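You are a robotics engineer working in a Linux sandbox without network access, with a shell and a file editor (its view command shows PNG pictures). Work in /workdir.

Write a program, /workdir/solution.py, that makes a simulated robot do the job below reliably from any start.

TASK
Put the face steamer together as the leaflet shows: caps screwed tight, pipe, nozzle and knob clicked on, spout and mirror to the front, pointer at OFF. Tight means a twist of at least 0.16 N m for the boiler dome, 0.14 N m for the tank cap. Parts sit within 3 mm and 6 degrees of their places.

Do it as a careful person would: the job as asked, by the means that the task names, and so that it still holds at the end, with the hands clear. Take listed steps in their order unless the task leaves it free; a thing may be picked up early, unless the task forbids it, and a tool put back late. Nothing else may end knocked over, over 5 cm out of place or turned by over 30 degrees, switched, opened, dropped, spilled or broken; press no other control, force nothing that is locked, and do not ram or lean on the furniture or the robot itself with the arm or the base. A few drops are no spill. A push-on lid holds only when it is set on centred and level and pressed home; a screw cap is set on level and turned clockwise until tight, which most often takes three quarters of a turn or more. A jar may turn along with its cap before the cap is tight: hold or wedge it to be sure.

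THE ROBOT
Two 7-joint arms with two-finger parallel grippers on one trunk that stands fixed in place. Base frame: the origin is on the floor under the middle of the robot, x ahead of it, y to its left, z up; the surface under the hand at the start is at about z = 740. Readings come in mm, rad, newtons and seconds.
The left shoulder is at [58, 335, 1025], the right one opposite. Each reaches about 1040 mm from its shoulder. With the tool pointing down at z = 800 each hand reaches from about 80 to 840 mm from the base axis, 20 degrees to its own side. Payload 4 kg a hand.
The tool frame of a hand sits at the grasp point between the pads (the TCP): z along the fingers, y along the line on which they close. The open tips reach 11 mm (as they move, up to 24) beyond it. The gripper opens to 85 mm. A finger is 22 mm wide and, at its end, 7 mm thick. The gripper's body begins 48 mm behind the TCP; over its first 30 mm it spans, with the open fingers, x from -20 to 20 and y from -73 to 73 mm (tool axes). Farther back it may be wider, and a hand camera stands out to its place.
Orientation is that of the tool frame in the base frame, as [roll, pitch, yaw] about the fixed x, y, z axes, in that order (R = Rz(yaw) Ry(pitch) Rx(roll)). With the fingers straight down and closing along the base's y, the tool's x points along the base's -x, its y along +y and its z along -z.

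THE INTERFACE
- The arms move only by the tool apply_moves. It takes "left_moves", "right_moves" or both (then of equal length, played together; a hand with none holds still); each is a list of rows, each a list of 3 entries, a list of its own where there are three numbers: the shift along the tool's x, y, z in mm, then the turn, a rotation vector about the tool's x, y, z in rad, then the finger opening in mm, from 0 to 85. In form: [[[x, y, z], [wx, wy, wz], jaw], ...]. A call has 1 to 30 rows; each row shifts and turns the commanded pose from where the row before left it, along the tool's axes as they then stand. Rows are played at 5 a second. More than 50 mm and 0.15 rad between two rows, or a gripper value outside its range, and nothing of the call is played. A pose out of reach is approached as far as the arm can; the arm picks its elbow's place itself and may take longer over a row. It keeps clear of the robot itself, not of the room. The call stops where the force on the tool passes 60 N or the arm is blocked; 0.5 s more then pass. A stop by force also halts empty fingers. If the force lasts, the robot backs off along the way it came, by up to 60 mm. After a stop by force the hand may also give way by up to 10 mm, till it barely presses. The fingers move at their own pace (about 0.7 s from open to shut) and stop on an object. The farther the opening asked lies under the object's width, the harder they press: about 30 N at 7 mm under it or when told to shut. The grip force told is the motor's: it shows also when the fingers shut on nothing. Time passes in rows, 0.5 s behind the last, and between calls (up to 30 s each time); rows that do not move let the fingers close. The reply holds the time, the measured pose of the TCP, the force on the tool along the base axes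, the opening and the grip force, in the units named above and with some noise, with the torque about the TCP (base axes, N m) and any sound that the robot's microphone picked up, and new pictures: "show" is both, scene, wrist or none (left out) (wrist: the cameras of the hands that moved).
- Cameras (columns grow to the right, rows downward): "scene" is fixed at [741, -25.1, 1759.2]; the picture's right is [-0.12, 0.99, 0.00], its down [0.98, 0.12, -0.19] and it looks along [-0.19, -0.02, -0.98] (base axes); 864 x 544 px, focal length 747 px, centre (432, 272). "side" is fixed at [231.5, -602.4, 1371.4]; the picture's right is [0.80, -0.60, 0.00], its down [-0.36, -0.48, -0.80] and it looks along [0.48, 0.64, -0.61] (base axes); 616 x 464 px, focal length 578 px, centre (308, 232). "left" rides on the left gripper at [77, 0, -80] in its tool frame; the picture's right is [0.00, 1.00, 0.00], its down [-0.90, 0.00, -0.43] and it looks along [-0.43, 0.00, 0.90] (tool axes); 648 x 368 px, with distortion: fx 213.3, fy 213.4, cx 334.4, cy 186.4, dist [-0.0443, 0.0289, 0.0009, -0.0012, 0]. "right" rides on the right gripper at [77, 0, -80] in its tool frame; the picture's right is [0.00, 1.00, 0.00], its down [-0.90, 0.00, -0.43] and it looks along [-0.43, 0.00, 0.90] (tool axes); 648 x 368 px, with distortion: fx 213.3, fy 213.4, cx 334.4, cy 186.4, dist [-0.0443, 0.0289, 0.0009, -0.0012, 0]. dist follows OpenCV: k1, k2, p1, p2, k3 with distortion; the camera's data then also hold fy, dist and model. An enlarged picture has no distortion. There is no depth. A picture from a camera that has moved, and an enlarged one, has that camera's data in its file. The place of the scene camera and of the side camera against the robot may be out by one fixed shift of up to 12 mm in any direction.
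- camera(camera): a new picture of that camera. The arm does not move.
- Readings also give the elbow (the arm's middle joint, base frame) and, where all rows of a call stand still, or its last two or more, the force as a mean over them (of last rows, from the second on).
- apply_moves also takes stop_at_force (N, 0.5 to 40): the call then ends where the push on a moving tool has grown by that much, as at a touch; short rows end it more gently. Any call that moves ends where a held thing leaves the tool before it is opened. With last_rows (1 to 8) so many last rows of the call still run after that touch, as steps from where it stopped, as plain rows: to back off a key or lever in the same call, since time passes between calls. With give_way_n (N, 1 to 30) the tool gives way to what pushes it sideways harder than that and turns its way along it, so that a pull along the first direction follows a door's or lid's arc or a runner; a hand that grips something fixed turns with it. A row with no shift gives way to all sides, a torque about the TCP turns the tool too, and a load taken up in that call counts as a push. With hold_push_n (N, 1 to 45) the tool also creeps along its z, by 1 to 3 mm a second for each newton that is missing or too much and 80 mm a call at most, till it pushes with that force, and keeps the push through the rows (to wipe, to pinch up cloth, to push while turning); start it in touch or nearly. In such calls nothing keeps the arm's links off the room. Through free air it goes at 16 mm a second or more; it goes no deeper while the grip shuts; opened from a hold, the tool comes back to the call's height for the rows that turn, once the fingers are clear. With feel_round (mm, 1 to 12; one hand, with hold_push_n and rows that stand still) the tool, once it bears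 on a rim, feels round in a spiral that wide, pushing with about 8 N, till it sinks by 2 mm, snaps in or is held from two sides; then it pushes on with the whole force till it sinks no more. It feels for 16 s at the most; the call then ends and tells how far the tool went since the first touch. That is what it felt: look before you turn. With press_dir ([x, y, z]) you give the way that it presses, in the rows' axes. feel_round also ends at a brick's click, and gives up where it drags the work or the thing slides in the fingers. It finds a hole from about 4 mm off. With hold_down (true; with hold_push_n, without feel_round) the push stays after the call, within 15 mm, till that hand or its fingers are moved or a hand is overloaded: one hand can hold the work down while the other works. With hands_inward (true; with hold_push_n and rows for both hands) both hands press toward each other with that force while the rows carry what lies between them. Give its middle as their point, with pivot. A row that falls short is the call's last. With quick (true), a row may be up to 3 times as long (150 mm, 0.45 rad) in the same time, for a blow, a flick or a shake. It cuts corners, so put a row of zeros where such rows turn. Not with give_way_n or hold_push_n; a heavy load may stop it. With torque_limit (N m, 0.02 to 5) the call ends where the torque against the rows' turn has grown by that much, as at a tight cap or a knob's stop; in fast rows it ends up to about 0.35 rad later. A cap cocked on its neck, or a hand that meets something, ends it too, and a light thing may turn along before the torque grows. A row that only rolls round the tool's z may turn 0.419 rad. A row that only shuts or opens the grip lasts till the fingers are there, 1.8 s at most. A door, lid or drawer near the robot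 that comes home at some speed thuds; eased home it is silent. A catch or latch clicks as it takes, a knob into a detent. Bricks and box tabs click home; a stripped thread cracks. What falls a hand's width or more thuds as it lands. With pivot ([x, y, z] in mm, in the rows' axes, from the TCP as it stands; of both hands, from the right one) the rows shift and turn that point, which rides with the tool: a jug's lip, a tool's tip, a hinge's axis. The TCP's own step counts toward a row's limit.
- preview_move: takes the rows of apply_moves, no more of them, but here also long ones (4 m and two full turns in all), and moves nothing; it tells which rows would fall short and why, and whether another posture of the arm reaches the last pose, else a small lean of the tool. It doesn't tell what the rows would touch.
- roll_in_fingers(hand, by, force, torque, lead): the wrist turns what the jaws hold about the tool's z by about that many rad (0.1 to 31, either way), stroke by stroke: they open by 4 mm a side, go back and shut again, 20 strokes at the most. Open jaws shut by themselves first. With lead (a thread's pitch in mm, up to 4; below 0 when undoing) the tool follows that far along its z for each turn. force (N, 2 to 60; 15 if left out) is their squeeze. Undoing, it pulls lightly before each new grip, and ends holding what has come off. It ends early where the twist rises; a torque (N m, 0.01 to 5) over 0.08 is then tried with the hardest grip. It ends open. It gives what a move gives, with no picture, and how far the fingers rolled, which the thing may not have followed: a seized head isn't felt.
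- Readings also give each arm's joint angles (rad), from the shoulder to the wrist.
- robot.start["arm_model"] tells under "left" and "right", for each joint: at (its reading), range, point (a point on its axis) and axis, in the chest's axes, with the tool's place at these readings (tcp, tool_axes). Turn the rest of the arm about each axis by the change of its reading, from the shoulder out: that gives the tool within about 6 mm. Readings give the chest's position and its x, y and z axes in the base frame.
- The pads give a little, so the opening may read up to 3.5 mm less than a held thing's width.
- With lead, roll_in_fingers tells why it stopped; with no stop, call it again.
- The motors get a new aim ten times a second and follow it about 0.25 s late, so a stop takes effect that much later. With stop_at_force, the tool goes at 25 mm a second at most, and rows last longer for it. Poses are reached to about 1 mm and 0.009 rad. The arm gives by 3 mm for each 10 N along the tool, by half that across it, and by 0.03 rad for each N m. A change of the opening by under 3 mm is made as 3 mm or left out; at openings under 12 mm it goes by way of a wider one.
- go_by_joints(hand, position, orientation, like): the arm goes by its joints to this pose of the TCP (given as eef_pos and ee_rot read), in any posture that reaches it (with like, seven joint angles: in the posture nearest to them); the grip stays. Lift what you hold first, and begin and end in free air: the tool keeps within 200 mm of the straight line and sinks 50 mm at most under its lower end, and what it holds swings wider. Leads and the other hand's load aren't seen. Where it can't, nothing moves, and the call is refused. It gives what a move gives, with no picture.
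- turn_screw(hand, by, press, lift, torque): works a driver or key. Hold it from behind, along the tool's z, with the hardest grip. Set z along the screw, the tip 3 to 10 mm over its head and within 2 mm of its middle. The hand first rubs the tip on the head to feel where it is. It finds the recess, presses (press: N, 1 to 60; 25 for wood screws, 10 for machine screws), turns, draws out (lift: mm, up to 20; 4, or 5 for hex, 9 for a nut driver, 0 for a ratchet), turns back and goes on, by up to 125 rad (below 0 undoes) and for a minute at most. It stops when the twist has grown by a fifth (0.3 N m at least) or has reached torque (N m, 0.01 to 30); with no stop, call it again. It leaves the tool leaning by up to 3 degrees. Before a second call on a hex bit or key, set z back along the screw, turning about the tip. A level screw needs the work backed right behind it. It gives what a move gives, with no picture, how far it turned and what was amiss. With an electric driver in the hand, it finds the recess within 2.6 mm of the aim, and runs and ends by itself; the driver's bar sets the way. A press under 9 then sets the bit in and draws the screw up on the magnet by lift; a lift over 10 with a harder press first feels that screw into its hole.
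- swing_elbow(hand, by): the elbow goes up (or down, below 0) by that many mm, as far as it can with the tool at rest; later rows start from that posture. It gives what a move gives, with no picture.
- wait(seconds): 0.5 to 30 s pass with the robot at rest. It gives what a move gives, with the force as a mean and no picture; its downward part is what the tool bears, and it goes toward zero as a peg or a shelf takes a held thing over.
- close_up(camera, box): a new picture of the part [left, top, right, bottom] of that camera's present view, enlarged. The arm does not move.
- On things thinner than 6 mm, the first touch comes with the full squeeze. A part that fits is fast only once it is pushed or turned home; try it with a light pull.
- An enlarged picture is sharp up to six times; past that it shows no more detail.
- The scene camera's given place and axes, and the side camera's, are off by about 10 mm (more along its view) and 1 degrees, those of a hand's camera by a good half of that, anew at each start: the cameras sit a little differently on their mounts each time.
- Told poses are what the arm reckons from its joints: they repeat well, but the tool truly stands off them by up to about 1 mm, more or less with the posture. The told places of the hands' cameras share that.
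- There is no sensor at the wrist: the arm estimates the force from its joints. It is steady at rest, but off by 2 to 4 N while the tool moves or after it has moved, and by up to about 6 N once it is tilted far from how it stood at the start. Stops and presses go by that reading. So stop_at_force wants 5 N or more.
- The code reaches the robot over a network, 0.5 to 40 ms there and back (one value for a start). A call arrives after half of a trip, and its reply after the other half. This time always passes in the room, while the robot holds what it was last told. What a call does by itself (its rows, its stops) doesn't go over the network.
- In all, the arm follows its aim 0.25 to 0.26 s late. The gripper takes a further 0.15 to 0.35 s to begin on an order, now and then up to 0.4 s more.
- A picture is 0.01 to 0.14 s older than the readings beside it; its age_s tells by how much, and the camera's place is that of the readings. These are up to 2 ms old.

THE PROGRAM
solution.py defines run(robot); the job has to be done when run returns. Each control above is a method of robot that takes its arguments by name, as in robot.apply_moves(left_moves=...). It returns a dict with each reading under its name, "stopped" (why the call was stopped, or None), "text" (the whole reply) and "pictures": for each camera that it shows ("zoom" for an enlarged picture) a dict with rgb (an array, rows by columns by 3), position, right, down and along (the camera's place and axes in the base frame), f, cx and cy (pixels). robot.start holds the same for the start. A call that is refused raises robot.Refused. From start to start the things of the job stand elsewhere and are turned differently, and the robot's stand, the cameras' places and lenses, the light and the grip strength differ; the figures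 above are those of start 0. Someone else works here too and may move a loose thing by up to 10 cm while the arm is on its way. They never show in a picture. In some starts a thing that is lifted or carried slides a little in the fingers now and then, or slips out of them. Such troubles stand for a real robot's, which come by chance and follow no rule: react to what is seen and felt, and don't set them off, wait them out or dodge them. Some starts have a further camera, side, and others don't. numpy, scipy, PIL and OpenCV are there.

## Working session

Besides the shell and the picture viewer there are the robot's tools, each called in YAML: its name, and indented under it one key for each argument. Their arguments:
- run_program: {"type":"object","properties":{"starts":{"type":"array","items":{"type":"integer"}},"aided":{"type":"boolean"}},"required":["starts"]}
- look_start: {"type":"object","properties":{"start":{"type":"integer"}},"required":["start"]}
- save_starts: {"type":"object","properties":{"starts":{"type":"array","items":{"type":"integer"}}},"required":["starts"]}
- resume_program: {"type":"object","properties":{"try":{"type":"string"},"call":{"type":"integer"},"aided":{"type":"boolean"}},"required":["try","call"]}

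Start 0 reads:
time: 0.0
left_eef_pos: [481.8, 251.1, 1032.1]
left_ee_rot: [3.142, -0.002, -3.14]
left_wrist_force: [0.0, 0.0, 0.0]
left_wrist_torque: [0.0, 0.0, 0.0]
left_grip_width: 85.2
left_grip_force: 0.0
left_joint angles: [-0.291, 0.386, -0.688, 1.518, 0.25, 1.328, 2.719]
left_elbow: [205.9, 381.0, 1415.9]
right_eef_pos: [433.9, -152.3, 1074.7]
right_ee_rot: [3.142, 0.0, -3.14]
right_wrist_force: [0.0, 0.0, 0.0]
right_wrist_torque: [0.0, 0.0, 0.0]
right_grip_width: 85.2
right_grip_force: 0.0
right_joint angles: [-0.08, 0.328, -0.733, 1.459, 0.22, 1.438, 2.487]
right_elbow: [191.3, -347.9, 1424.1]
chest position: [-0.1, -0.0, 1024.6]
chest axes: [[1.0, 0.0004, 0.0], [-0.0004, 1.0, 0.0], [0.0, 0.0, 1.0]]
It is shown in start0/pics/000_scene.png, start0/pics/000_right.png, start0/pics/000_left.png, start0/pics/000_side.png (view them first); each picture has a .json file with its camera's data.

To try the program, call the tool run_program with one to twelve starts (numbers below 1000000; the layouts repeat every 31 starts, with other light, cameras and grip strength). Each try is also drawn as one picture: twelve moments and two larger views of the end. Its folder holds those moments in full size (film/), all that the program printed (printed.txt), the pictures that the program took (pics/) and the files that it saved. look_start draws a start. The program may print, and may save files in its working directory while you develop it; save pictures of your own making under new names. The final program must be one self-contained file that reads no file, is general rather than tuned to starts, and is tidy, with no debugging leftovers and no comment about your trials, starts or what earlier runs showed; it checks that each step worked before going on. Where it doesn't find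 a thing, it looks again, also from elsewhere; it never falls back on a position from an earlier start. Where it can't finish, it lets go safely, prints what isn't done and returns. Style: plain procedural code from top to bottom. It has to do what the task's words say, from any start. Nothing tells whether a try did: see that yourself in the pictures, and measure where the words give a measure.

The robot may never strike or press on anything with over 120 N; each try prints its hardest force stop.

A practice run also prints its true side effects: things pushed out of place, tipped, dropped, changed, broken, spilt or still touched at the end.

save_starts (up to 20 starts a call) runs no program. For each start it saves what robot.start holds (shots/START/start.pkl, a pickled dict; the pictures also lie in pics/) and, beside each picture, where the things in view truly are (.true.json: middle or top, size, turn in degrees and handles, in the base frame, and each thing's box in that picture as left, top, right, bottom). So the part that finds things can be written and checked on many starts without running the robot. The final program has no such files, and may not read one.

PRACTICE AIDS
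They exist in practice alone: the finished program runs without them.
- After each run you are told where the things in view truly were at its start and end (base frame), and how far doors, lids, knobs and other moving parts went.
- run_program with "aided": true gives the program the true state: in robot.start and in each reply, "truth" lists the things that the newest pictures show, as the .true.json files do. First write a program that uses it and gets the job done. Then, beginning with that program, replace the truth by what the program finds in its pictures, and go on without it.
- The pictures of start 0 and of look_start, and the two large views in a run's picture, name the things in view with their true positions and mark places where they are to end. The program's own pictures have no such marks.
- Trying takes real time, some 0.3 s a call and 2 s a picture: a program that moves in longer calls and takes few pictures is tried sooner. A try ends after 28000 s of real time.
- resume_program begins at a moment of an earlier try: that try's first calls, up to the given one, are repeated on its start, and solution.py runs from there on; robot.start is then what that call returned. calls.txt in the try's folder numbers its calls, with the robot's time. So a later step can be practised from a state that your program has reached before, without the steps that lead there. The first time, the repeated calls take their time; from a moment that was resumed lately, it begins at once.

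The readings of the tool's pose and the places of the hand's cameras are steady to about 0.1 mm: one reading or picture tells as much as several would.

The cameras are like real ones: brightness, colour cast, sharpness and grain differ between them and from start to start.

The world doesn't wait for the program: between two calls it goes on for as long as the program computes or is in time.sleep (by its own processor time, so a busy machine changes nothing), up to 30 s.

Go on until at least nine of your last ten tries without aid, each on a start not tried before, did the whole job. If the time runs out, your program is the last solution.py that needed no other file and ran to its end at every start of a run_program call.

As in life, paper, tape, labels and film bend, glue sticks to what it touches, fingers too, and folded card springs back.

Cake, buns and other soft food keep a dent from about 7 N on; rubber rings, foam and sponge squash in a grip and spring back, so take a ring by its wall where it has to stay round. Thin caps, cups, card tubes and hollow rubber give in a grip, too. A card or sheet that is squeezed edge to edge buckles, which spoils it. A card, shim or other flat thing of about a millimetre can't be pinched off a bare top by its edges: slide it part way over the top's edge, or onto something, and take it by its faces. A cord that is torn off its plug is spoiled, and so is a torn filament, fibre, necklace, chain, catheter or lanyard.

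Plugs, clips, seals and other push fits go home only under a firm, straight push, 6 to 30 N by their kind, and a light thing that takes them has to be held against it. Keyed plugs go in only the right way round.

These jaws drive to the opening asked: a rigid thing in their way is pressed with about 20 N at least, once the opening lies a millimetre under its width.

```bash
cd /workdir; ls -laR . | head -50; cat start0/pics/*.json; nproc; python3 -c "import cv2, scipy, numpy; print(cv2.__version__, scipy.__version__, numpy.__version__)"
```

```text
.:
total 16
drwxr-xr-x  4 agent agent 4096 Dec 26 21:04 .
drwxr-xr-x 22 root  root  4096 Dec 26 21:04 ..
drwxr-xr-x  2 agent agent 4096 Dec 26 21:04 pics
drwxr-xr-x  3 agent agent 4096 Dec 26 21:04 start0

./pics:
total 8
drwxr-xr-x 2 agent agent 4096 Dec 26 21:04 .
drwxr-xr-x 4 agent agent 4096 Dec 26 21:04 ..

./start0:
total 12
drwxr-xr-x 3 agent agent 4096 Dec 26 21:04 .
drwxr-xr-x 4 agent agent 4096 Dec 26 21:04 ..
drwxr-xr-x 2 agent agent 4096 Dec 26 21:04 pics

./start0/pics:
total 1788
drwxr-xr-x 2 agent agent   4096 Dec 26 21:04 .
drwxr-xr-x 3 agent agent   4096 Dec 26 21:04 ..
-rw-r--r-- 1 agent agent    271 Jan  1  1970 000_left.json
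-rw-r--r-- 1 agent agent 311387 Jan  1  1970 000_left.png
-rw-r--r-- 1 agent agent    273 Jan  1  1970 000_right.json
-rw-r--r-- 1 agent agent 306689 Jan  1  1970 000_right.png
-rw-r--r-- 1 agent agent    196 Jan  1  1970 000_scene.json
-rw-r--r-- 1 agent agent 708674 Jan  1  1970 000_scene.png
-rw-r--r-- 1 agent agent    195 Jan  1  1970 000_side.json
-rw-r--r-- 1 agent agent 467759 Jan  1  1970 000_side.png
{"position": [404.5, 250.0, 1112.2], "right": [-0.0017, 1.0, 0.0003], "down": [0.9031, 0.0015, 0.4294], "along": [0.4294, 0.001, -0.9031], "f": 213.3, "cx": 334.4, "cy": 186.4, "fy": 213.4, "dist": [-0.0443, 0.0289, 0.0009, -0.0012, 0], "model": "radial", "age_s": 0.035}{"position": [356.7, -152.0, 1154.2], "right": [-0.0006, 1.0, -0.0002], "down": [0.9023, 0.0006, 0.4311], "along": [0.4311, 0.0001, -0.9023], "f": 213.3, "cx": 334.4, "cy": 186.4, "fy": 213.4, "dist": [-0.0443, 0.0289, 0.0009, -0.0012, 0], "model": "radial", "age_s": 0.03}{"position": [741.0, -25.1, 1759.2], "right": [-0.1198, 0.9928, 0.0], "down": [0.9751, 0.1177, -0.1879], "along": [-0.1866, -0.0225, -0.9822], "f": 747.3, "cx": 432.0, "cy": 272.0, "age_s": 0.048}{"position": [231.5, -602.4, 1371.4], "right": [0.799, -0.6014, 0.0], "down": [-0.3648, -0.4847, -0.795], "along": [0.4781, 0.6352, -0.6066], "f": 578.2, "cx": 308.0, "cy": 232.0, "age_s": 0.036}2
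4.12.0 1.16.1 2.3.5
```

View /workdir/start0/pics/000_scene.png

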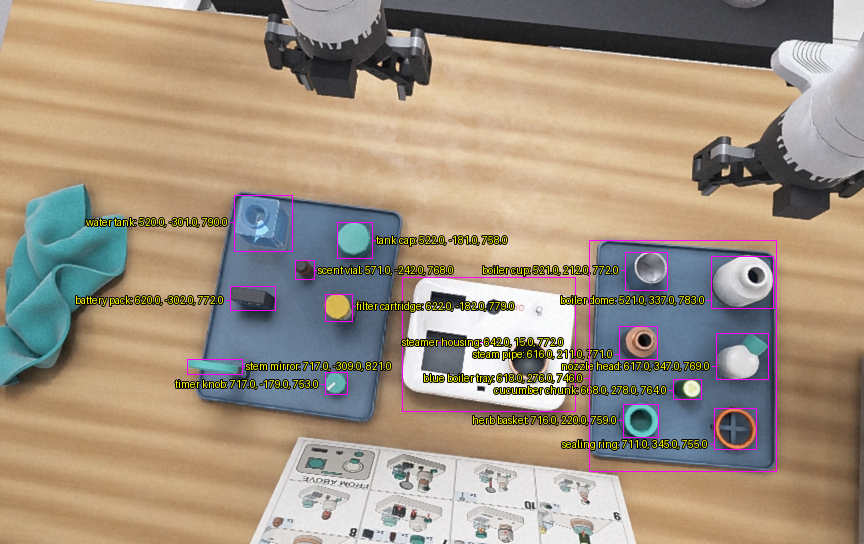

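View /workdir/start0/pics/000_right.png

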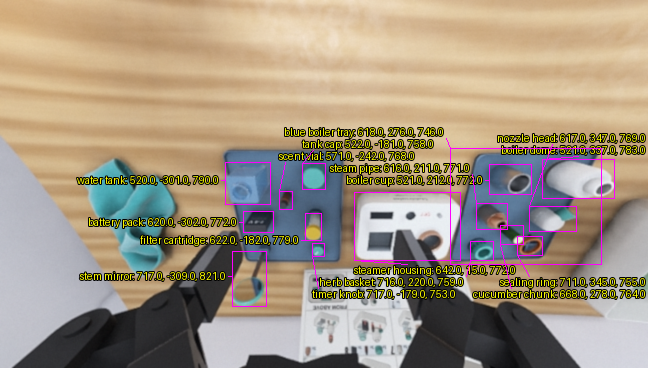

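View /workdir/start0/pics/000_left.png

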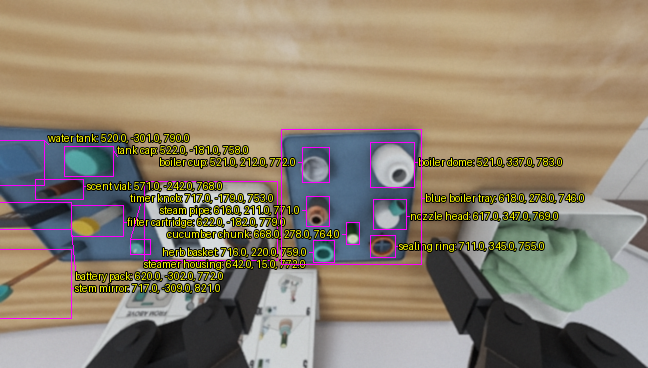

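View /workdir/start0/pics/000_side.png

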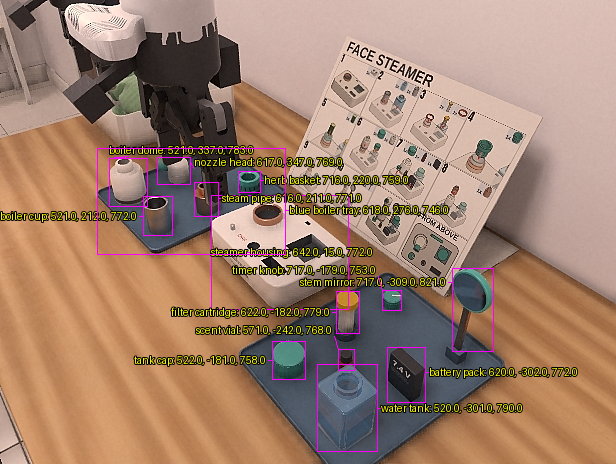

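save_starts:
  starts: [0,1,2,3,4,5,6,7,8,9,10,11,12,13,14,15,16,17,18,19]

```text
shots/0: start.pkl, pics/000_scene.true.json, pics/000_right.true.json, pics/000_left.true.json, pics/000_side.true.json
shots/1: start.pkl, pics/000_scene.true.json, pics/000_right.true.json, pics/000_left.true.json, pics/000_side.true.json
shots/2: start.pkl, pics/000_scene.true.json, pics/000_right.true.json, pics/000_left.true.json, pics/000_side.true.json
shots/3: start.pkl, pics/000_scene.true.json, pics/000_right.true.json, pics/000_left.true.json, pics/000_side.true.json
shots/4: start.pkl, pics/000_scene.true.json, pics/000_right.true.json, pics/000_left.true.json, pics/000_side.true.json
shots/5: start.pkl, pics/000_scene.true.json, pics/000_right.true.json, pics/000_left.true.json, pics/000_side.true.json
shots/6: start.pkl, pics/000_scene.true.json, pics/000_right.true.json, pics/000_left.true.json, pics/000_side.true.json
shots/7: start.pkl, pics/000_scene.true.json, pics/000_right.true.json, pics/000_left.true.json, pics/000_side.true.json
shots/8: start.pkl, pics/000_scene.true.json, pics/000_right.true.json, pics/000_left.true.json, pics/000_side.true.json
shots/9: start.pkl, pics/000_scene.true.json, pics/000_right.true.json, pics/000_left.true.json, pics/000_side.true.json
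shots/10: start.pkl, pics/000_scene.true.json, pics/000_right.true.json, pics/000_left.true.json, pics/000_side.true.json
shots/11: start.pkl, pics/000_scene.true.json, pics/000_right.true.json, pics/000_left.true.json, pics/000_side.true.json
shots/12: start.pkl, pics/000_scene.true.json, pics/000_right.true.json, pics/000_left.true.json, pics/000_side.true.json
shots/13: start.pkl, pics/000_scene.true.json, pics/000_right.true.json, pics/000_left.true.json, pics/000_side.true.json
shots/14: start.pkl, pics/000_scene.true.json, pics/000_right.true.json, pics/000_left.true.json, pics/000_side.true.json
shots/15: start.pkl, pics/000_scene.true.json, pics/000_right.true.json, pics/000_left.true.json, pics/000_side.true.json
shots/16: start.pkl, pics/000_scene.true.json, pics/000_right.true.json, pics/000_left.true.json, pics/000_side.true.json
shots/17: start.pkl, pics/000_scene.true.json, pics/000_right.true.json, pics/000_left.true.json, pics/000_side.true.json
shots/18: start.pkl, pics/000_scene.true.json, pics/000_right.true.json, pics/000_left.true.json, pics/000_side.true.json
shots/19: start.pkl, pics/000_scene.true.json, pics/000_right.true.json, pics/000_left.true.json, pics/000_side.true.json
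```

```bash
cd /workdir; ls -R shots | head -40; cat shots/0/pics/*scene.true.json | python3 -m json.tool | head -400
```

```text
shots:
0
1
10
11
12
13
14
15
16
17
18
19
2
3
4
5
6
7
8
9

shots/0:
pics
start.pkl

shots/0/pics:
000_left.json
000_left.png
000_left.true.json
000_right.json
000_right.png
000_right.true.json
000_scene.json
000_scene.png
000_scene.true.json
000_side.json
000_side.png
000_side.true.json

{
    "time_s": 0.0,
    "things": [
        {
            "name": "steamer housing",
            "centre": [
                642.0,
                15.0,
                772.0
            ],
            "size": [
                210.0,
                150.0,
                64.0
            ],
            "yaw": -91.0,
            "tilt": 0,
            "foot_top_z": [
                740.0,
                804.0
            ],
            "box": [
                402,
                277,
                575,
                411
            ]
        },
        {
            "name": "boiler cup",
            "centre": [
                521.0,
                212.0,
                772.0
            ],
            "size": [
                42.0,
                42.0,
                56.0
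            ],
            "yaw": -88.0,
            "tilt": 0,
            "foot_top_z": [
                744.0,
                800.0
            ],
            "box": [
                625,
                252,
                667,
                290
            ]
        },
        {
            "name": "sealing ring",
            "centre": [
                711.0,
                345.0,
                755.0
            ],
            "size": [
                51.0,
                51.0,
                9.0
            ],
            "yaw": -88.0,
            "tilt": 0,
            "foot_top_z": [
                751.0,
                760.0
            ],
            "box": [
                714,
                408,
                756,
                449
            ]
        },
        {
            "name": "herb basket",
            "centre": [
                716.0,
                220.0,
                759.0
            ],
            "size": [
                42.0,
                42.0,
                31.0
            ],
            "yaw": -88.0,
            "tilt": 0,
            "foot_top_z": [
                744.0,
                775.0
            ],
            "box": [
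                623,
                404,
                658,
                437
            ]
        },
        {
            "name": "cucumber chunk",
            "centre": [
                668.0,
                278.0,
                764.0
            ],
            "size": [
                24.0,
                24.0,
                40.0
            ],
            "yaw": -88.0,
            "tilt": 0,
            "foot_top_z": [
                744.0,
                784.0
            ],
            "box": [
                673,
                379,
                701,
                399
            ]
        },
        {
            "name": "water tank",
            "centre": [
                520.0,
                -301.0,
                790.0
            ],
            "size": [
                52.0,
                52.0,
                92.0
            ],
            "yaw": -91.0,
            "tilt": 0,
            "foot_top_z": [
                744.0,
                836.0
            ],
            "box": [
                234,
                195,
                292,
                251
            ]
        },
        {
            "name": "filter cartridge",
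            "centre": [
                622.0,
                -182.0,
                779.0
            ],
            "size": [
                31.0,
                31.0,
                71.0
            ],
            "yaw": -91.0,
            "tilt": 0,
            "foot_top_z": [
                744.0,
                815.0
            ],
            "box": [
                325,
                294,
                352,
                321
            ]
        },
        {
            "name": "battery pack",
            "centre": [
                620.0,
                -302.0,
                772.0
            ],
            "size": [
                46.0,
                18.0,
                56.0
            ],
            "yaw": -91.0,
            "tilt": 0,
            "foot_top_z": [
                744.0,
                800.0
            ],
            "box": [
                230,
                286,
                275,
                310
            ]
        },
        {
            "name": "scent vial",
            "centre": [
                571.0,
                -242.0,
                768.0
            ],
            "size": [
                20.0,
                20.0,
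                48.0
            ],
            "yaw": -91.0,
            "tilt": 0,
            "foot_top_z": [
                744.0,
                792.0
            ],
            "box": [
                295,
                260,
                314,
                279
            ]
        },
        {
            "name": "stem mirror",
            "centre": [
                717.0,
                -309.0,
                821.0
            ],
            "size": [
                58.0,
                10.0,
                154.0
            ],
            "yaw": -91.0,
            "tilt": 1,
            "foot_top_z": [
                744.0,
                898.0
            ],
            "box": [
                187,
                359,
                242,
                374
            ]
        },
        {
            "name": "boiler dome",
            "centre": [
                521.0,
                337.0,
                783.0
            ],
            "size": [
                60.0,
                60.0,
                79.0
            ],
            "yaw": -88.0,
            "tilt": 0,
            "foot_top_z": [
                744.0,
                823.0
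            ],
            "box": [
                711,
                256,
                773,
                308
            ]
        },
        {
            "name": "steam pipe",
            "centre": [
                616.0,
                211.0,
                771.0
            ],
            "size": [
                40.0,
                40.0,
                54.0
            ],
            "yaw": -88.0,
            "tilt": 0,
            "foot_top_z": [
                744.0,
                798.0
            ],
            "box": [
                619,
                326,
                657,
                359
            ]
        },
        {
            "name": "nozzle head",
            "centre": [
                617.0,
                347.0,
                769.0
            ],
            "size": [
                42.0,
                62.0,
                50.0
            ],
            "yaw": -123.0,
            "tilt": 0,
            "foot_top_z": [
                744.0,
                794.0
            ],
            "box": [
                716,
                333,
                768,
                379
            ]
        },
        {
            "name": "tank cap",
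            "centre": [
                522.0,
                -181.0,
                758.0
            ],
            "size": [
                45.0,
                45.0,
                28.0
            ],
            "yaw": -91.0,
            "tilt": 0,
            "foot_top_z": [
                744.0,
                772.0
            ],
            "box": [
                337,
                222,
                372,
                258
            ]
        },
        {
            "name": "timer knob",
            "centre": [
                717.0,
                -179.0,
                753.0
            ],
            "size": [
                28.0,
                28.0,
                18.0
            ],
            "yaw": -41.0,
            "tilt": 0,
            "foot_top_z": [
                744.0,
                762.0
            ],
            "box": [
                325,
                372,
                347,
                394
            ]
        },
        {
            "name": "blue boiler tray",
            "centre": [
                618.0,
                276.0,
                746.0
            ],
            "size": [
                240.0,
                290.0,
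                12.0
            ],
            "yaw": -88.0,
            "tilt": 0,
            "foot_top_z": [
                740.0,
                752.0
            ],
            "box": [
                589,
                240,
                776,
```

```bash
cd /workdir; python3 -c "
import json,pickle
d=json.load(open('shots/0/pics/000_scene.true.json'))
print({k:v for k,v in d.items() if k!='things'})
s=pickle.load(open('shots/0/start.pkl','rb'))
for k,v in s.items():
    if k!='pictures': print(k, v)
print({k:{kk:(vv if kk!='rgb' else vv.shape) for kk,vv in v.items()} for k,v in s['pictures'].items()})
for i in range(20):
    d=json.load(open(f'shots/{i}/pics/000_scene.true.json'))
    print(i, [(t['name'].replace(' ','_'),[int(c) for c in t['centre']],int(t['yaw'])) for t in d['things']])
"
cat > solution.py <<'E'
def run(robot):
    r=robot.close_up(camera="side", box=[290,30,550,300])
    print(r['text'])
    for y in (50,110,170,230):
        for x in (290,360,430):
            robot.close_up(camera="side", box=[x,y,x+110,y+80])
E
```

```text
{'time_s': 0.0}
stopped None
text time: 0.0
left_eef_pos: [481.8, 251.1, 1032.1]
left_ee_rot: [3.142, -0.002, -3.14]
left_wrist_force: [0.0, 0.0, 0.0]
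left_wrist_torque: [0.0, 0.0, 0.0]
left_grip_width: 85.2
left_grip_force: 0.0
left_joint angles: [-0.291, 0.386, -0.688, 1.518, 0.25, 1.328, 2.719]
left_elbow: [205.9, 381.0, 1415.9]
right_eef_pos: [433.9, -152.3, 1074.7]
right_ee_rot: [3.142, 0.0, -3.14]
right_wrist_force: [0.0, 0.0, 0.0]
right_wrist_torque: [0.0, 0.0, 0.0]
right_grip_width: 85.2
right_grip_force: 0.0
right_joint angles: [-0.08, 0.328, -0.733, 1.459, 0.22, 1.438, 2.487]
right_elbow: [191.3, -347.9, 1424.1]
chest position: [-0.1, -0.0, 1024.6]
chest axes: [[1.0, 0.0004, 0.0], [-0.0004, 1.0, 0.0], [0.0, 0.0, 1.0]]
time 0.0
left_eef_pos [481.8, 251.1, 1032.1]
left_ee_rot [3.142, -0.002, -3.14]
left_wrist_force [0.0, 0.0, 0.0]
left_wrist_torque [0.0, 0.0, 0.0]
left_grip_width 85.2
left_grip_force 0.0
left_joint angles [-0.291, 0.386, -0.688, 1.518, 0.25, 1.328, 2.719]
left_elbow [205.9, 381.0, 1415.9]
right_eef_pos [433.9, -152.3, 1074.7]
right_ee_rot [3.142, 0.0, -3.14]
right_wrist_force [0.0, 0.0, 0.0]
right_wrist_torque [0.0, 0.0, 0.0]
right_grip_width 85.2
right_grip_force 0.0
right_joint angles [-0.08, 0.328, -0.733, 1.459, 0.22, 1.438, 2.487]
right_elbow [191.3, -347.9, 1424.1]
chest position [-0.1, -0.0, 1024.6]
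chest axes [[1.0, 0.0004, 0.0], [-0.0004, 1.0, 0.0], [0.0, 0.0, 1.0]]
arm_model {'left': {'at': [-0.29147, 0.38624, -0.68731, 1.51791, 0.24906, 1.32837, 2.71992], 'range': [[-3.05433, 3.05433], [-2.19911, 2.19911], [-3.05433, 3.05433], [0.03491, 2.53073], [-3.05433, 3.05433], [-2.04204, 2.04204], [-3.05433, 3.05433]], 'point': [[60.0, 330.0, -128.4], [58.5, 335.1, 0.0], [132.5, 364.0, 194.9], [206.3, 381.0, 391.3], [388.8, 292.8, 342.4], [482.5, 250.7, 316.8], [482.2, 250.7, 149.4]], 'axis': [[0.0, 0.0, -1.0], [-0.2874, 0.9578, 0.0], [0.3608, 0.1083, 0.9263], [0.3408, 0.9092, -0.239], [0.886, -0.3956, -0.2417], [0.4078, 0.9131, 0.0001], [-0.0015, 0.0008, -1.0]], 'slides': [False, False, False, False, False, False, False], 'tcp': [482.0, 250.8, 7.3], 'tool_axes': [[-1.0, -0.0016, 0.0015], [-0.0016, 1.0, 0.0008], [-0.0015, 0.0008, -1.0]]}, 'right': {'at': [-0.08081, 0.32865, -0.73374, 1.45875, 0.21956, 1.4378, 2.48709], 'range': [[-3.05433, 3.05433], [-2.19911, 2.19911], [-3.05433, 3.05433], [0.03491, 2.53073], [-3.05433, 3.05433], [-2.04204, 2.04204], [-3.05433, 3.05433]], 'point': [[60.0, -330.0, -128.4], [59.6, -335.4, 0.0], [126.7, -347.2, 199.1], [190.7, -347.6, 399.6], [350.9, -216.7, 373.4], [434.0, -152.6, 359.4], [433.9, -152.4, 191.9]], 'axis': [[0.0, 0.0, 1.0], [0.0807, 0.9967, 0.0], [-0.3217, 0.026, -0.9465], [-0.5719, 0.7914, 0.2161], [-0.7859, -0.6041, 0.1324], [-0.6094, 0.7929, 0.0002], [0.0, -0.0003, 1.0]], 'slides': [False, False, False, False, False, False, False], 'tcp': [434.0, -152.3, 49.9], 'tool_axes': [[-1.0, -0.0008, 0.0], [-0.0008, 1.0, 0.0003], [0.0, 0.0003, -1.0]]}}
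{'scene': {'position': array([ 741. ,  -25.1, 1759.2]), 'right': array([-0.1198,  0.9928,  0.    ]), 'down': array([ 0.9751,  0.1177, -0.1879]), 'along': array([-0.1866, -0.0225, -0.9822]), 'f': 747.3, 'cx': 432.0, 'cy': 272.0, 'age_s': 0.048, 'rgb': (544, 864, 3)}, 'right': {'position': array([ 356.7, -152. , 1154.2]), 'right': array([-6.e-04,  1.e+00, -2.e-04]), 'down': array([9.023e-01, 6.000e-04, 4.311e-01]), 'along': array([ 4.311e-01,  1.000e-04, -9.023e-01]), 'f': 213.3, 'cx': 334.4, 'cy': 186.4, 'fy': 213.4, 'dist': array([-0.0443,  0.0289,  0.0009, -0.0012,  0.    ]), 'model': 'radial', 'age_s': 0.03, 'rgb': (368, 648, 3)}, 'left': {'position': array([ 404.5,  250. , 1112.2]), 'right': array([-1.7e-03,  1.0e+00,  3.0e-04]), 'down': array([0.9031, 0.0015, 0.4294]), 'along': array([ 0.4294,  0.001 , -0.9031]), 'f': 213.3, 'cx': 334.4, 'cy': 186.4, 'fy': 213.4, 'dist': array([-0.0443,  0.0289,  0.0009, -0.0012,  0.    ]), 'model': 'radial', 'age_s': 0.035, 'rgb': (368, 648, 3)}, 'side': {'position': array([ 231.5, -602.4, 1371.4]), 'right': array([ 0.799 , -0.6014,  0.    ]), 'down': array([-0.3648, -0.4847, -0.795 ]), 'along': array([ 0.4781,  0.6352, -0.6066]), 'f': 578.2, 'cx': 308.0, 'cy': 232.0, 'age_s': 0.036, 'rgb': (464, 616, 3)}}
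0 [('steamer_housing', [642, 15, 772], -91), ('boiler_cup', [521, 212, 772], -88), ('sealing_ring', [711, 345, 755], -88), ('herb_basket', [716, 220, 759], -88), ('cucumber_chunk', [668, 278, 764], -88), ('water_tank', [520, -301, 790], -91), ('filter_cartridge', [622, -182, 779], -91), ('battery_pack', [620, -302, 772], -91), ('scent_vial', [571, -242, 768], -91), ('stem_mirror', [717, -309, 821], -91), ('boiler_dome', [521, 337, 783], -88), ('steam_pipe', [616, 211, 771], -88), ('nozzle_head', [617, 347, 769], -123), ('tank_cap', [522, -181, 758], -91), ('timer_knob', [717, -179, 753], -41), ('blue_boiler_tray', [618, 276, 746], -88)]
1 [('steamer_housing', [644, 99, 772], -103), ('boiler_cup', [524, 302, 772], -92), ('sealing_ring', [723, 422, 755], -92), ('herb_basket', [719, 297, 759], -92), ('cucumber_chunk', [676, 358, 764], -92), ('water_tank', [519, -233, 790], -91), ('filter_cartridge', [621, -115, 779], -91), ('battery_pack', [619, -235, 772], -91), ('scent_vial', [570, -174, 768], -91), ('stem_mirror', [716, -241, 821], -91), ('boiler_dome', [533, 427, 783], -92), ('steam_pipe', [619, 294, 771], -92), ('nozzle_head', [630, 430, 769], -127), ('tank_cap', [521, -113, 758], -91), ('timer_knob', [716, -111, 753], -41), ('blue_tank_tray', [615, -175, 752], -91)]
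2 [('steamer_housing', [593, 50, 772], -92), ('boiler_cup', [515, 267, 772], -92), ('sealing_ring', [715, 383, 755], -92), ('herb_basket', [710, 259, 759], -92), ('cucumber_chunk', [667, 320, 764], -92), ('water_tank', [511, -258, 790], -90), ('filter_cartridge', [611, -138, 779], -90), ('battery_pack', [611, -258, 772], -90), ('scent_vial', [561, -198, 768], -90), ('stem_mirror', [708, -262, 821], -90), ('boiler_dome', [525, 392, 783], -92), ('steam_pipe', [610, 258, 771], -92), ('nozzle_head', [622, 393, 769], -127), ('tank_cap', [511, -138, 758], -90), ('timer_knob', [706, -132, 753], -40), ('blue_tank_tray', [606, -198, 752], -90)]
3 [('steamer_housing', [680, 0, 772], -76), ('boiler_cup', [562, 215, 772], -89), ('sealing_ring', [754, 345, 755], -89), ('herb_basket', [757, 220, 759], -89), ('cucumber_chunk', [710, 279, 764], -89), ('water_tank', [555, -328, 790], -97), ('filter_cartridge', [670, -222, 779], -97), ('battery_pack', [655, -341, 772], -97), ('scent_vial', [613, -275, 768], -97), ('stem_mirror', [750, -358, 821], -97), ('boiler_dome', [564, 340, 783], -89), ('steam_pipe', [657, 213, 771], -89), ('nozzle_head', [661, 348, 769], -124), ('tank_cap', [571, -209, 758], -97), ('timer_knob', [765, -229, 753], -47), ('blue_tank_tray', [657, -280, 752], -97)]
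4 [('steamer_housing', [645, -48, 772], -81), ('boiler_cup', [568, 150, 772], -91), ('sealing_ring', [765, 272, 755], -91), ('herb_basket', [763, 147, 759], -91), ('cucumber_chunk', [719, 208, 764], -91), ('water_tank', [569, -386, 790], -92), ('filter_cartridge', [672, -269, 779], -92), ('battery_pack', [669, -389, 772], -92), ('scent_vial', [620, -328, 768], -92), ('stem_mirror', [765, -397, 821], -92), ('boiler_dome', [575, 275, 783], -91), ('steam_pipe', [663, 144, 771], -91), ('nozzle_head', [672, 279, 769], -126), ('tank_cap', [572, -266, 758], -92), ('timer_knob', [767, -267, 753], -42)]
5 [('steamer_housing', [647, 48, 772], -81), ('boiler_cup', [567, 250, 772], -90), ('sealing_ring', [762, 375, 755], -90), ('herb_basket', [762, 250, 759], -90), ('cucumber_chunk', [717, 310, 764], -90), ('water_tank', [569, -282, 790], -97), ('filter_cartridge', [683, -174, 779], -97), ('battery_pack', [669, -293, 772], -97), ('scent_vial', [626, -228, 768], -97), ('stem_mirror', [764, -310, 821], -97), ('boiler_dome', [572, 375, 783], -90), ('steam_pipe', [662, 245, 771], -90), ('nozzle_head', [669, 381, 769], -125), ('tank_cap', [583, -163, 758], -97), ('timer_knob', [778, -180, 753], -47), ('blue_tank_tray', [671, -233, 752], -97)]
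6 [('steamer_housing', [590, -12, 772], -90), ('boiler_cup', [525, 193, 772], -93), ('sealing_ring', [726, 309, 755], -93), ('herb_basket', [720, 184, 759], -93), ('cucumber_chunk', [678, 246, 764], -93), ('water_tank', [527, -343, 790], -84), ('filter_cartridge', [614, -213, 779], -84), ('battery_pack', [626, -333, 772], -84), ('scent_vial', [570, -278, 768], -84), ('stem_mirror', [723, -328, 821], -84), ('boiler_dome', [536, 318, 783], -93), ('steam_pipe', [620, 184, 771], -93), ('nozzle_head', [633, 319, 769], -128), ('tank_cap', [514, -223, 758], -84), ('timer_knob', [708, -199, 753], -34), ('blue_boiler_tray', [628, 249, 746], -93)]
7 [('steamer_housing', [663, 1, 772], -102), ('boiler_cup', [570, 203, 772], -86), ('sealing_ring', [755, 342, 755], -86), ('herb_basket', [764, 217, 759], -86), ('cucumber_chunk', [715, 274, 764], -86), ('water_tank', [539, -325, 790], -101), ('filter_cartridge', [661, -227, 779], -101), ('battery_pack', [637, -345, 772], -101), ('scent_vial', [600, -276, 768], -101), ('stem_mirror', [731, -369, 821], -101), ('boiler_dome', [566, 328, 783], -86), ('steam_pipe', [665, 205, 771], -86), ('nozzle_head', [662, 341, 769], -121), ('tank_cap', [563, -208, 758], -101), ('timer_knob', [755, -241, 753], -51), ('blue_tank_tray', [644, -285, 752], -101)]
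8 [('steamer_housing', [673, 54, 772], -95), ('boiler_cup', [576, 255, 772], -92), ('sealing_ring', [775, 374, 755], -92), ('herb_basket', [771, 249, 759], -92), ('cucumber_chunk', [728, 310, 764], -92), ('water_tank', [579, -296, 790], -83), ('filter_cartridge', [664, -165, 779], -83), ('battery_pack', [678, -284, 772], -83), ('scent_vial', [621, -230, 768], -83), ('stem_mirror', [775, -278, 821], -83), ('boiler_dome', [585, 379, 783], -92), ('steam_pipe', [671, 247, 771], -92), ('nozzle_head', [682, 382, 769], -127), ('tank_cap', [565, -177, 758], -83), ('timer_knob', [758, -149, 753], -33), ('blue_tank_tray', [666, -225, 752], -83)]
9 [('steamer_housing', [641, -6, 772], -83), ('boiler_cup', [567, 200, 772], -90), ('sealing_ring', [762, 325, 755], -90), ('herb_basket', [762, 200, 759], -90), ('cucumber_chunk', [717, 260, 764], -90), ('water_tank', [565, -336, 790], -91), ('filter_cartridge', [668, -219, 779], -91), ('battery_pack', [665, -339, 772], -91), ('scent_vial', [616, -277, 768], -91), ('stem_mirror', [762, -346, 821], -91), ('boiler_dome', [572, 325, 783], -90), ('steam_pipe', [662, 195, 771], -90), ('nozzle_head', [669, 331, 769], -125), ('tank_cap', [568, -216, 758], -91), ('timer_knob', [763, -216, 753], -41), ('blue_boiler_tray', [667, 260, 746], -90)]
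10 [('steamer_housing', [646, 48, 772], -100), ('boiler_cup', [519, 263, 772], -83), ('sealing_ring', [698, 410, 755], -83), ('herb_basket', [712, 286, 759], -83), ('cucumber_chunk', [661, 340, 764], -83), ('water_tank', [499, -282, 790], -95), ('filter_cartridge', [610, -172, 779], -95), ('battery_pack', [599, -291, 772], -95), ('scent_vial', [555, -227, 768], -95), ('stem_mirror', [695, -305, 821], -95), ('boiler_dome', [509, 387, 783], -83), ('steam_pipe', [614, 269, 771], -83), ('nozzle_head', [605, 404, 769], -118), ('tank_cap', [510, -163, 758], -95), ('timer_knob', [705, -175, 753], -45), ('blue_boiler_tray', [611, 334, 746], -83)]
11 [('steamer_housing', [693, 13, 772], -90), ('boiler_cup', [564, 208, 772], -93), ('sealing_ring', [765, 322, 755], -93), ('herb_basket', [759, 198, 759], -93), ('cucumber_chunk', [717, 260, 764], -93), ('water_tank', [562, -311, 790], -98), ('filter_cartridge', [678, -206, 779], -98), ('battery_pack', [661, -325, 772], -98), ('scent_vial', [620, -258, 768], -98), ('stem_mirror', [757, -343, 821], -98), ('boiler_dome', [575, 332, 783], -93), ('steam_pipe', [659, 198, 771], -93), ('nozzle_head', [672, 333, 769], -128), ('tank_cap', [579, -192, 758], -98), ('timer_knob', [772, -214, 753], -48), ('blue_boiler_tray', [667, 262, 746], -93)]
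12 [('steamer_housing', [642, -53, 772], -99), ('boiler_cup', [512, 162, 772], -91), ('sealing_ring', [709, 284, 755], -91), ('herb_basket', [707, 159, 759], -91), ('cucumber_chunk', [663, 220, 764], -91), ('water_tank', [520, -378, 790], -95), ('filter_cartridge', [631, -268, 779], -95), ('battery_pack', [619, -388, 772], -95), ('scent_vial', [575, -323, 768], -95), ('stem_mirror', [715, -401, 821], -95), ('boiler_dome', [519, 287, 783], -91), ('steam_pipe', [607, 155, 771], -91), ('nozzle_head', [616, 291, 769], -126), ('tank_cap', [531, -259, 758], -95), ('timer_knob', [726, -272, 753], -45), ('blue_boiler_tray', [613, 220, 746], -91)]
13 [('steamer_housing', [640, 5, 772], -92), ('boiler_cup', [525, 197, 772], -88), ('sealing_ring', [716, 327, 755], -88), ('herb_basket', [720, 203, 759], -88), ('cucumber_chunk', [673, 261, 764], -88), ('water_tank', [531, -306, 790], -93), ('filter_cartridge', [636, -191, 779], -93), ('battery_pack', [631, -310, 772], -93), ('scent_vial', [583, -248, 768], -93), ('stem_mirror', [727, -320, 821], -93), ('boiler_dome', [526, 322, 783], -88), ('steam_pipe', [620, 194, 771], -88), ('nozzle_head', [623, 330, 769], -123), ('tank_cap', [536, -186, 758], -93), ('timer_knob', [731, -190, 753], -43), ('blue_tank_tray', [628, -250, 752], -93)]
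14 [('steamer_housing', [658, 17, 772], -89), ('boiler_cup', [567, 200, 772], -90), ('sealing_ring', [762, 325, 755], -90), ('herb_basket', [762, 200, 759], -90), ('cucumber_chunk', [717, 260, 764], -90), ('water_tank', [536, -316, 790], -101), ('filter_cartridge', [657, -218, 779], -101), ('battery_pack', [634, -335, 772], -101), ('scent_vial', [596, -267, 768], -101), ('stem_mirror', [728, -359, 821], -101), ('boiler_dome', [572, 325, 783], -90), ('steam_pipe', [662, 195, 771], -90), ('nozzle_head', [669, 331, 769], -125), ('tank_cap', [559, -198, 758], -101), ('timer_knob', [751, -231, 753], -51), ('blue_boiler_tray', [667, 260, 746], -90)]
15 [('steamer_housing', [690, -52, 772], -92), ('boiler_cup', [567, 150, 772], -90), ('sealing_ring', [762, 275, 755], -90), ('herb_basket', [762, 150, 759], -90), ('cucumber_chunk', [717, 210, 764], -90), ('water_tank', [576, -377, 790], -87), ('filter_cartridge', [669, -252, 779], -87), ('battery_pack', [676, -372, 772], -87), ('scent_vial', [623, -315, 768], -87), ('stem_mirror', [773, -372, 821], -87), ('boiler_dome', [572, 275, 783], -90), ('steam_pipe', [662, 145, 771], -90), ('nozzle_head', [669, 281, 769], -125), ('tank_cap', [569, -257, 758], -87), ('timer_knob', [764, -242, 753], -37), ('blue_boiler_tray', [667, 210, 746], -90)]Traceback (most recent call last):
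  File "<string>", line 11, in <module>
    print(i, [(t['name'].replace(' ','_'),[int(c) for c in t['centre']],int(t['yaw'])) for t in d['things']])
                                                                            ~^^^^^^^
KeyError: 'yaw'
```

run_program:
  starts: [0]

```text
start 0: the program ran to its end; ended at 0 s after 13 calls; force stops 0; side effects: none; picture: runs/002_start0/film.png
truly, at the start (base frame, mm): steamer housing middle [642.0, 15.0, 772.0], turned -91.0 degrees; boiler cup middle [521.0, 212.0, 772.0], turned -88.0 degrees; sealing ring middle [711.0, 345.0, 755.0], turned -88.0 degrees; herb basket middle [716.0, 220.0, 759.0], turned -88.0 degrees; cucumber chunk middle [668.0, 278.0, 764.0], turned -88.0 degrees; water tank middle [520.0, -301.0, 790.0], turned -91.0 degrees; filter cartridge middle [622.0, -182.0, 779.0], turned -91.0 degrees; battery pack middle [620.0, -302.0, 772.0], turned -91.0 degrees; scent vial middle [571.0, -242.0, 768.0], turned -91.0 degrees; stem mirror middle [717.0, -309.0, 821.0], turned -91.0 degrees; boiler dome middle [521.0, 337.0, 783.0], turned -88.0 degrees; steam pipe middle [616.0, 211.0, 771.0], turned -88.0 degrees; nozzle head middle [617.0, 347.0, 769.0], turned -123.0 degrees; tank cap middle [522.0, -181.0, 758.0], turned -91.0 degrees; timer knob middle [717.0, -179.0, 753.0], turned -41.0 degrees; blue boiler tray middle [618.0, 276.0, 746.0], turned -88.0 degrees
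truly, at the end (base frame, mm): steamer housing middle [642.0, 15.0, 772.0], turned -91.0 degrees; boiler cup middle [521.0, 212.0, 772.0], turned -88.0 degrees; sealing ring middle [711.0, 345.0, 755.0], turned -88.0 degrees; herb basket middle [716.0, 220.0, 759.0], turned -88.0 degrees; cucumber chunk middle [668.0, 278.0, 764.0], turned -88.0 degrees; water tank middle [520.0, -301.0, 790.0], turned -91.0 degrees; filter cartridge middle [622.0, -182.0, 779.0], turned -91.0 degrees; battery pack middle [620.0, -302.0, 772.0], turned -91.0 degrees; scent vial middle [571.0, -242.0, 768.0], turned -91.0 degrees; stem mirror middle [717.0, -309.0, 821.0], turned -91.0 degrees; boiler dome middle [521.0, 337.0, 783.0], turned -88.0 degrees; steam pipe middle [616.0, 211.0, 771.0], turned -88.0 degrees; nozzle head middle [617.0, 347.0, 769.0], turned -123.0 degrees; tank cap middle [522.0, -181.0, 758.0], turned -91.0 degrees; timer knob middle [717.0, -179.0, 753.0], turned -41.0 degrees; blue boiler tray middle [618.0, 276.0, 746.0], turned -88.0 degrees
1.72 times; it has an f, cx and cy of its own
```

```bash
cd /workdir; ls -R runs/002_start0; cat runs/002_start0/printed.txt runs/002_start0/calls.txt; cat runs/002_start0/pics/001*.json; python3 -c "
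from PIL import Image; import glob
for f in sorted(glob.glob('runs/002_start0/pics/*.png')): print(f, Image.open(f).size)"
```

```text
runs/002_start0:
calls.txt
film
film.png
pics
printed.txt
solution.py

runs/002_start0/film:
00_0s.png
01_0s.png
02_0s.png
03_0s.png
04_0s.png
05_0s.png
06_0s.png
07_0s.png
08_0s.png
09_0s.png
10_0s.png
11_0s.png

runs/002_start0/pics:
000_left.json
000_left.png
000_right.json
000_right.png
000_scene.json
000_scene.png
000_side.json
000_side.png
001_zoom.json
001_zoom.png
002_zoom.json
002_zoom.png
003_zoom.json
003_zoom.png
004_zoom.json
004_zoom.png
005_zoom.json
005_zoom.png
006_zoom.json
006_zoom.png
007_zoom.json
007_zoom.png
008_zoom.json
008_zoom.png
009_zoom.json
009_zoom.png
010_zoom.json
010_zoom.png
011_zoom.json
011_zoom.png
012_zoom.json
012_zoom.png
013_zoom.json
013_zoom.png
1.72 times; it has an f, cx and cy of its own
1 0.0 s close_up
2 0.0 s close_up
3 0.1 s close_up
4 0.1 s close_up
5 0.1 s close_up
6 0.1 s close_up
7 0.1 s close_up
8 0.1 s close_up
9 0.1 s close_up
10 0.1 s close_up
11 0.1 s close_up
12 0.1 s close_up
13 0.2 s close_up
{"position": [231.5, -602.4, 1371.4], "right": [0.799, -0.6014, 0.0], "down": [-0.3648, -0.4847, -0.795], "along": [0.4781, 0.6352, -0.6066], "f": 993.6, "cx": 115.5, "cy": 347.1, "age_s": 0.042}runs/002_start0/pics/000_left.png (648, 368)
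runs/002_start0/pics/000_right.png (648, 368)
runs/002_start0/pics/000_scene.png (864, 544)
runs/002_start0/pics/000_side.png (616, 464)
runs/002_start0/pics/001_zoom.png (616, 464)
runs/002_start0/pics/002_zoom.png (616, 464)
runs/002_start0/pics/003_zoom.png (616, 464)
runs/002_start0/pics/004_zoom.png (616, 464)
runs/002_start0/pics/005_zoom.png (616, 464)
runs/002_start0/pics/006_zoom.png (616, 464)
runs/002_start0/pics/007_zoom.png (616, 464)
runs/002_start0/pics/008_zoom.png (616, 464)
runs/002_start0/pics/009_zoom.png (616, 464)
runs/002_start0/pics/010_zoom.png (616, 464)
runs/002_start0/pics/011_zoom.png (616, 464)
runs/002_start0/pics/012_zoom.png (616, 464)
runs/002_start0/pics/013_zoom.png (616, 464)
```

View /workdir/runs/002_start0/pics/001_zoom.png

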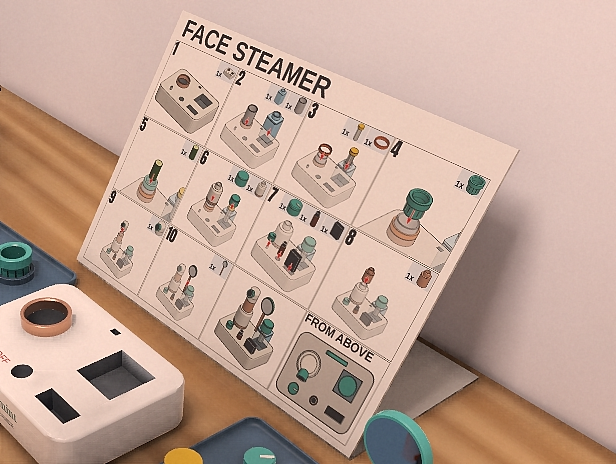

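View /workdir/runs/002_start0/pics/003_zoom.png

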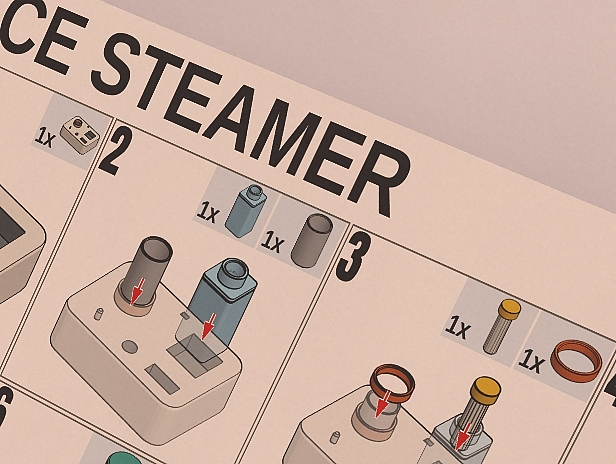

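```bash
cd /workdir; cat > solution.py <<'E'
def run(robot):
    for y in range(30,290,60):
        for x in range(280,540,85):
            robot.close_up(camera="side", box=[x,y,x+102,y+77])
E
mkdir -p dev
```

```text
(no output)
```

run_program:
  starts: [0]

```text
start 0: the program crashed; ended at 0 s after 4 calls; force stops 0; side effects: none; picture: runs/003_start0/film.png
truly, at the start (base frame, mm): steamer housing middle [642.0, 15.0, 772.0], turned -91.0 degrees; boiler cup middle [521.0, 212.0, 772.0], turned -88.0 degrees; sealing ring middle [711.0, 345.0, 755.0], turned -88.0 degrees; herb basket middle [716.0, 220.0, 759.0], turned -88.0 degrees; cucumber chunk middle [668.0, 278.0, 764.0], turned -88.0 degrees; water tank middle [520.0, -301.0, 790.0], turned -91.0 degrees; filter cartridge middle [622.0, -182.0, 779.0], turned -91.0 degrees; battery pack middle [620.0, -302.0, 772.0], turned -91.0 degrees; scent vial middle [571.0, -242.0, 768.0], turned -91.0 degrees; stem mirror middle [717.0, -309.0, 821.0], turned -91.0 degrees; boiler dome middle [521.0, 337.0, 783.0], turned -88.0 degrees; steam pipe middle [616.0, 211.0, 771.0], turned -88.0 degrees; nozzle head middle [617.0, 347.0, 769.0], turned -123.0 degrees; tank cap middle [522.0, -181.0, 758.0], turned -91.0 degrees; timer knob middle [717.0, -179.0, 753.0], turned -41.0 degrees; blue boiler tray middle [618.0, 276.0, 746.0], turned -88.0 degrees
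truly, at the end (base frame, mm): steamer housing middle [642.0, 15.0, 772.0], turned -91.0 degrees; boiler cup middle [521.0, 212.0, 772.0], turned -88.0 degrees; sealing ring middle [711.0, 345.0, 755.0], turned -88.0 degrees; herb basket middle [716.0, 220.0, 759.0], turned -88.0 degrees; cucumber chunk middle [668.0, 278.0, 764.0], turned -88.0 degrees; water tank middle [520.0, -301.0, 790.0], turned -91.0 degrees; filter cartridge middle [622.0, -182.0, 779.0], turned -91.0 degrees; battery pack middle [620.0, -302.0, 772.0], turned -91.0 degrees; scent vial middle [571.0, -242.0, 768.0], turned -91.0 degrees; stem mirror middle [717.0, -309.0, 821.0], turned -91.0 degrees; boiler dome middle [521.0, 337.0, 783.0], turned -88.0 degrees; steam pipe middle [616.0, 211.0, 771.0], turned -88.0 degrees; nozzle head middle [617.0, 347.0, 769.0], turned -123.0 degrees; tank cap middle [522.0, -181.0, 758.0], turned -91.0 degrees; timer knob middle [717.0, -179.0, 753.0], turned -41.0 degrees; blue boiler tray middle [618.0, 276.0, 746.0], turned -88.0 degrees
Traceback (most recent call last):
  File "solution.py", line 4, in run
    robot.close_up(camera="side", box=[x,y,x+102,y+77])
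    ~~~~~~~~~~~~~~^^^^^^^^^^^^^^^^^^^^^^^^^^^^^^^^^^^^^
Refused: 637 is not a number from 0 to 616
```

```bash
cd /workdir; cat > solution.py <<'E'
def run(robot):
    for y in range(30,290,60):
        for x in range(280,500,85):
            robot.close_up(camera="side", box=[x,y,x+102,y+77])
    for y in range(180,300,60):
        for x in range(180,330,80):
            robot.close_up(camera="side", box=[x,y,x+102,y+77])
    robot.close_up(camera="scene", box=[390,270,600,420])
    robot.close_up(camera="scene", box=[600,240,790,360])
    robot.close_up(camera="scene", box=[600,350,790,470])
    robot.close_up(camera="scene", box=[190,190,400,320])
    robot.close_up(camera="scene", box=[180,290,400,420])
    robot.close_up(camera="side", box=[100,140,270,260])
    robot.close_up(camera="side", box=[270,270,500,460])
E
```

```text
(no output)
```

run_program:
  starts: [0]

```text
start 0: the program ran to its end; ended at 0 s after 26 calls; force stops 0; side effects: none; picture: runs/004_start0/film.png
truly, at the start (base frame, mm): steamer housing middle [642.0, 15.0, 772.0], turned -91.0 degrees; boiler cup middle [521.0, 212.0, 772.0], turned -88.0 degrees; sealing ring middle [711.0, 345.0, 755.0], turned -88.0 degrees; herb basket middle [716.0, 220.0, 759.0], turned -88.0 degrees; cucumber chunk middle [668.0, 278.0, 764.0], turned -88.0 degrees; water tank middle [520.0, -301.0, 790.0], turned -91.0 degrees; filter cartridge middle [622.0, -182.0, 779.0], turned -91.0 degrees; battery pack middle [620.0, -302.0, 772.0], turned -91.0 degrees; scent vial middle [571.0, -242.0, 768.0], turned -91.0 degrees; stem mirror middle [717.0, -309.0, 821.0], turned -91.0 degrees; boiler dome middle [521.0, 337.0, 783.0], turned -88.0 degrees; steam pipe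 middle [616.0, 211.0, 771.0], turned -88.0 degrees; nozzle head middle [617.0, 347.0, 769.0], turned -123.0 degrees; tank cap middle [522.0, -181.0, 758.0], turned -91.0 degrees; timer knob middle [717.0, -179.0, 753.0], turned -41.0 degrees; blue boiler tray middle [618.0, 276.0, 746.0], turned -88.0 degrees
truly, at the end (base frame, mm): steamer housing middle [642.0, 15.0, 772.0], turned -91.0 degrees; boiler cup middle [521.0, 212.0, 772.0], turned -88.0 degrees; sealing ring middle [711.0, 345.0, 755.0], turned -88.0 degrees; herb basket middle [716.0, 220.0, 759.0], turned -88.0 degrees; cucumber chunk middle [668.0, 278.0, 764.0], turned -88.0 degrees; water tank middle [520.0, -301.0, 790.0], turned -91.0 degrees; filter cartridge middle [622.0, -182.0, 779.0], turned -91.0 degrees; battery pack middle [620.0, -302.0, 772.0], turned -91.0 degrees; scent vial middle [571.0, -242.0, 768.0], turned -91.0 degrees; stem mirror middle [717.0, -309.0, 821.0], turned -91.0 degrees; boiler dome middle [521.0, 337.0, 783.0], turned -88.0 degrees; steam pipe middle [616.0, 211.0, 771.0], turned -88.0 degrees; nozzle head middle [617.0, 347.0, 769.0], turned -123.0 degrees; tank cap middle [522.0, -181.0, 758.0], turned -91.0 degrees; timer knob middle [717.0, -179.0, 753.0], turned -41.0 degrees; blue boiler tray middle [618.0, 276.0, 746.0], turned -88.0 degrees
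```

```bash
cd /workdir; cat > dev/mosaic.py <<'E'
import cv2, json, numpy as np
R='runs/004_start0/pics/'
# corners in the 1.72x zoom of run 002
z=json.load(open('runs/002_start0/pics/001_zoom.json'))
src=np.array([[183,11],[519,149],[350,459],[77,261]],float)
n=(src-[z['cx'],z['cy']])/z['f']
W,H=2200,1750
Hm=cv2.getPerspectiveTransform(n.astype(np.float32),np.float32([[0,0],[W,0],[W,H],[0,H]]))
out=np.zeros((H,W,3),np.uint8)
for i in range(1,16):
    c=json.load(open(R+f'{i:03d}_zoom.json')); im=cv2.imread(R+f'{i:03d}_zoom.png')
    Ki=np.linalg.inv([[c['f'],0,c['cx']],[0,c['f'],c['cy']],[0,0,1]])
    w=cv2.warpPerspective(im,Hm@Ki,(W,H),flags=cv2.INTER_CUBIC)
    m=cv2.warpPerspective(np.pad(np.ones((im.shape[0]-6,im.shape[1]-6),np.uint8),3),Hm@Ki,(W,H))>0
    out[m]=w[m]
cv2.imwrite('dev/leaflet.png',out)
cv2.imwrite('dev/leaf_a.png',out[150:720,:1100]);cv2.imwrite('dev/leaf_b.png',out[150:720,1100:])
cv2.imwrite('dev/leaf_c.png',out[670:1240,:1100]);cv2.imwrite('dev/leaf_d.png',out[670:1240,1100:])
cv2.imwrite('dev/leaf_e.png',out[1170:,:1100]);cv2.imwrite('dev/leaf_f.png',out[1170:,1100:])
E
python3 dev/mosaic.py
```

```text
(no output)
```

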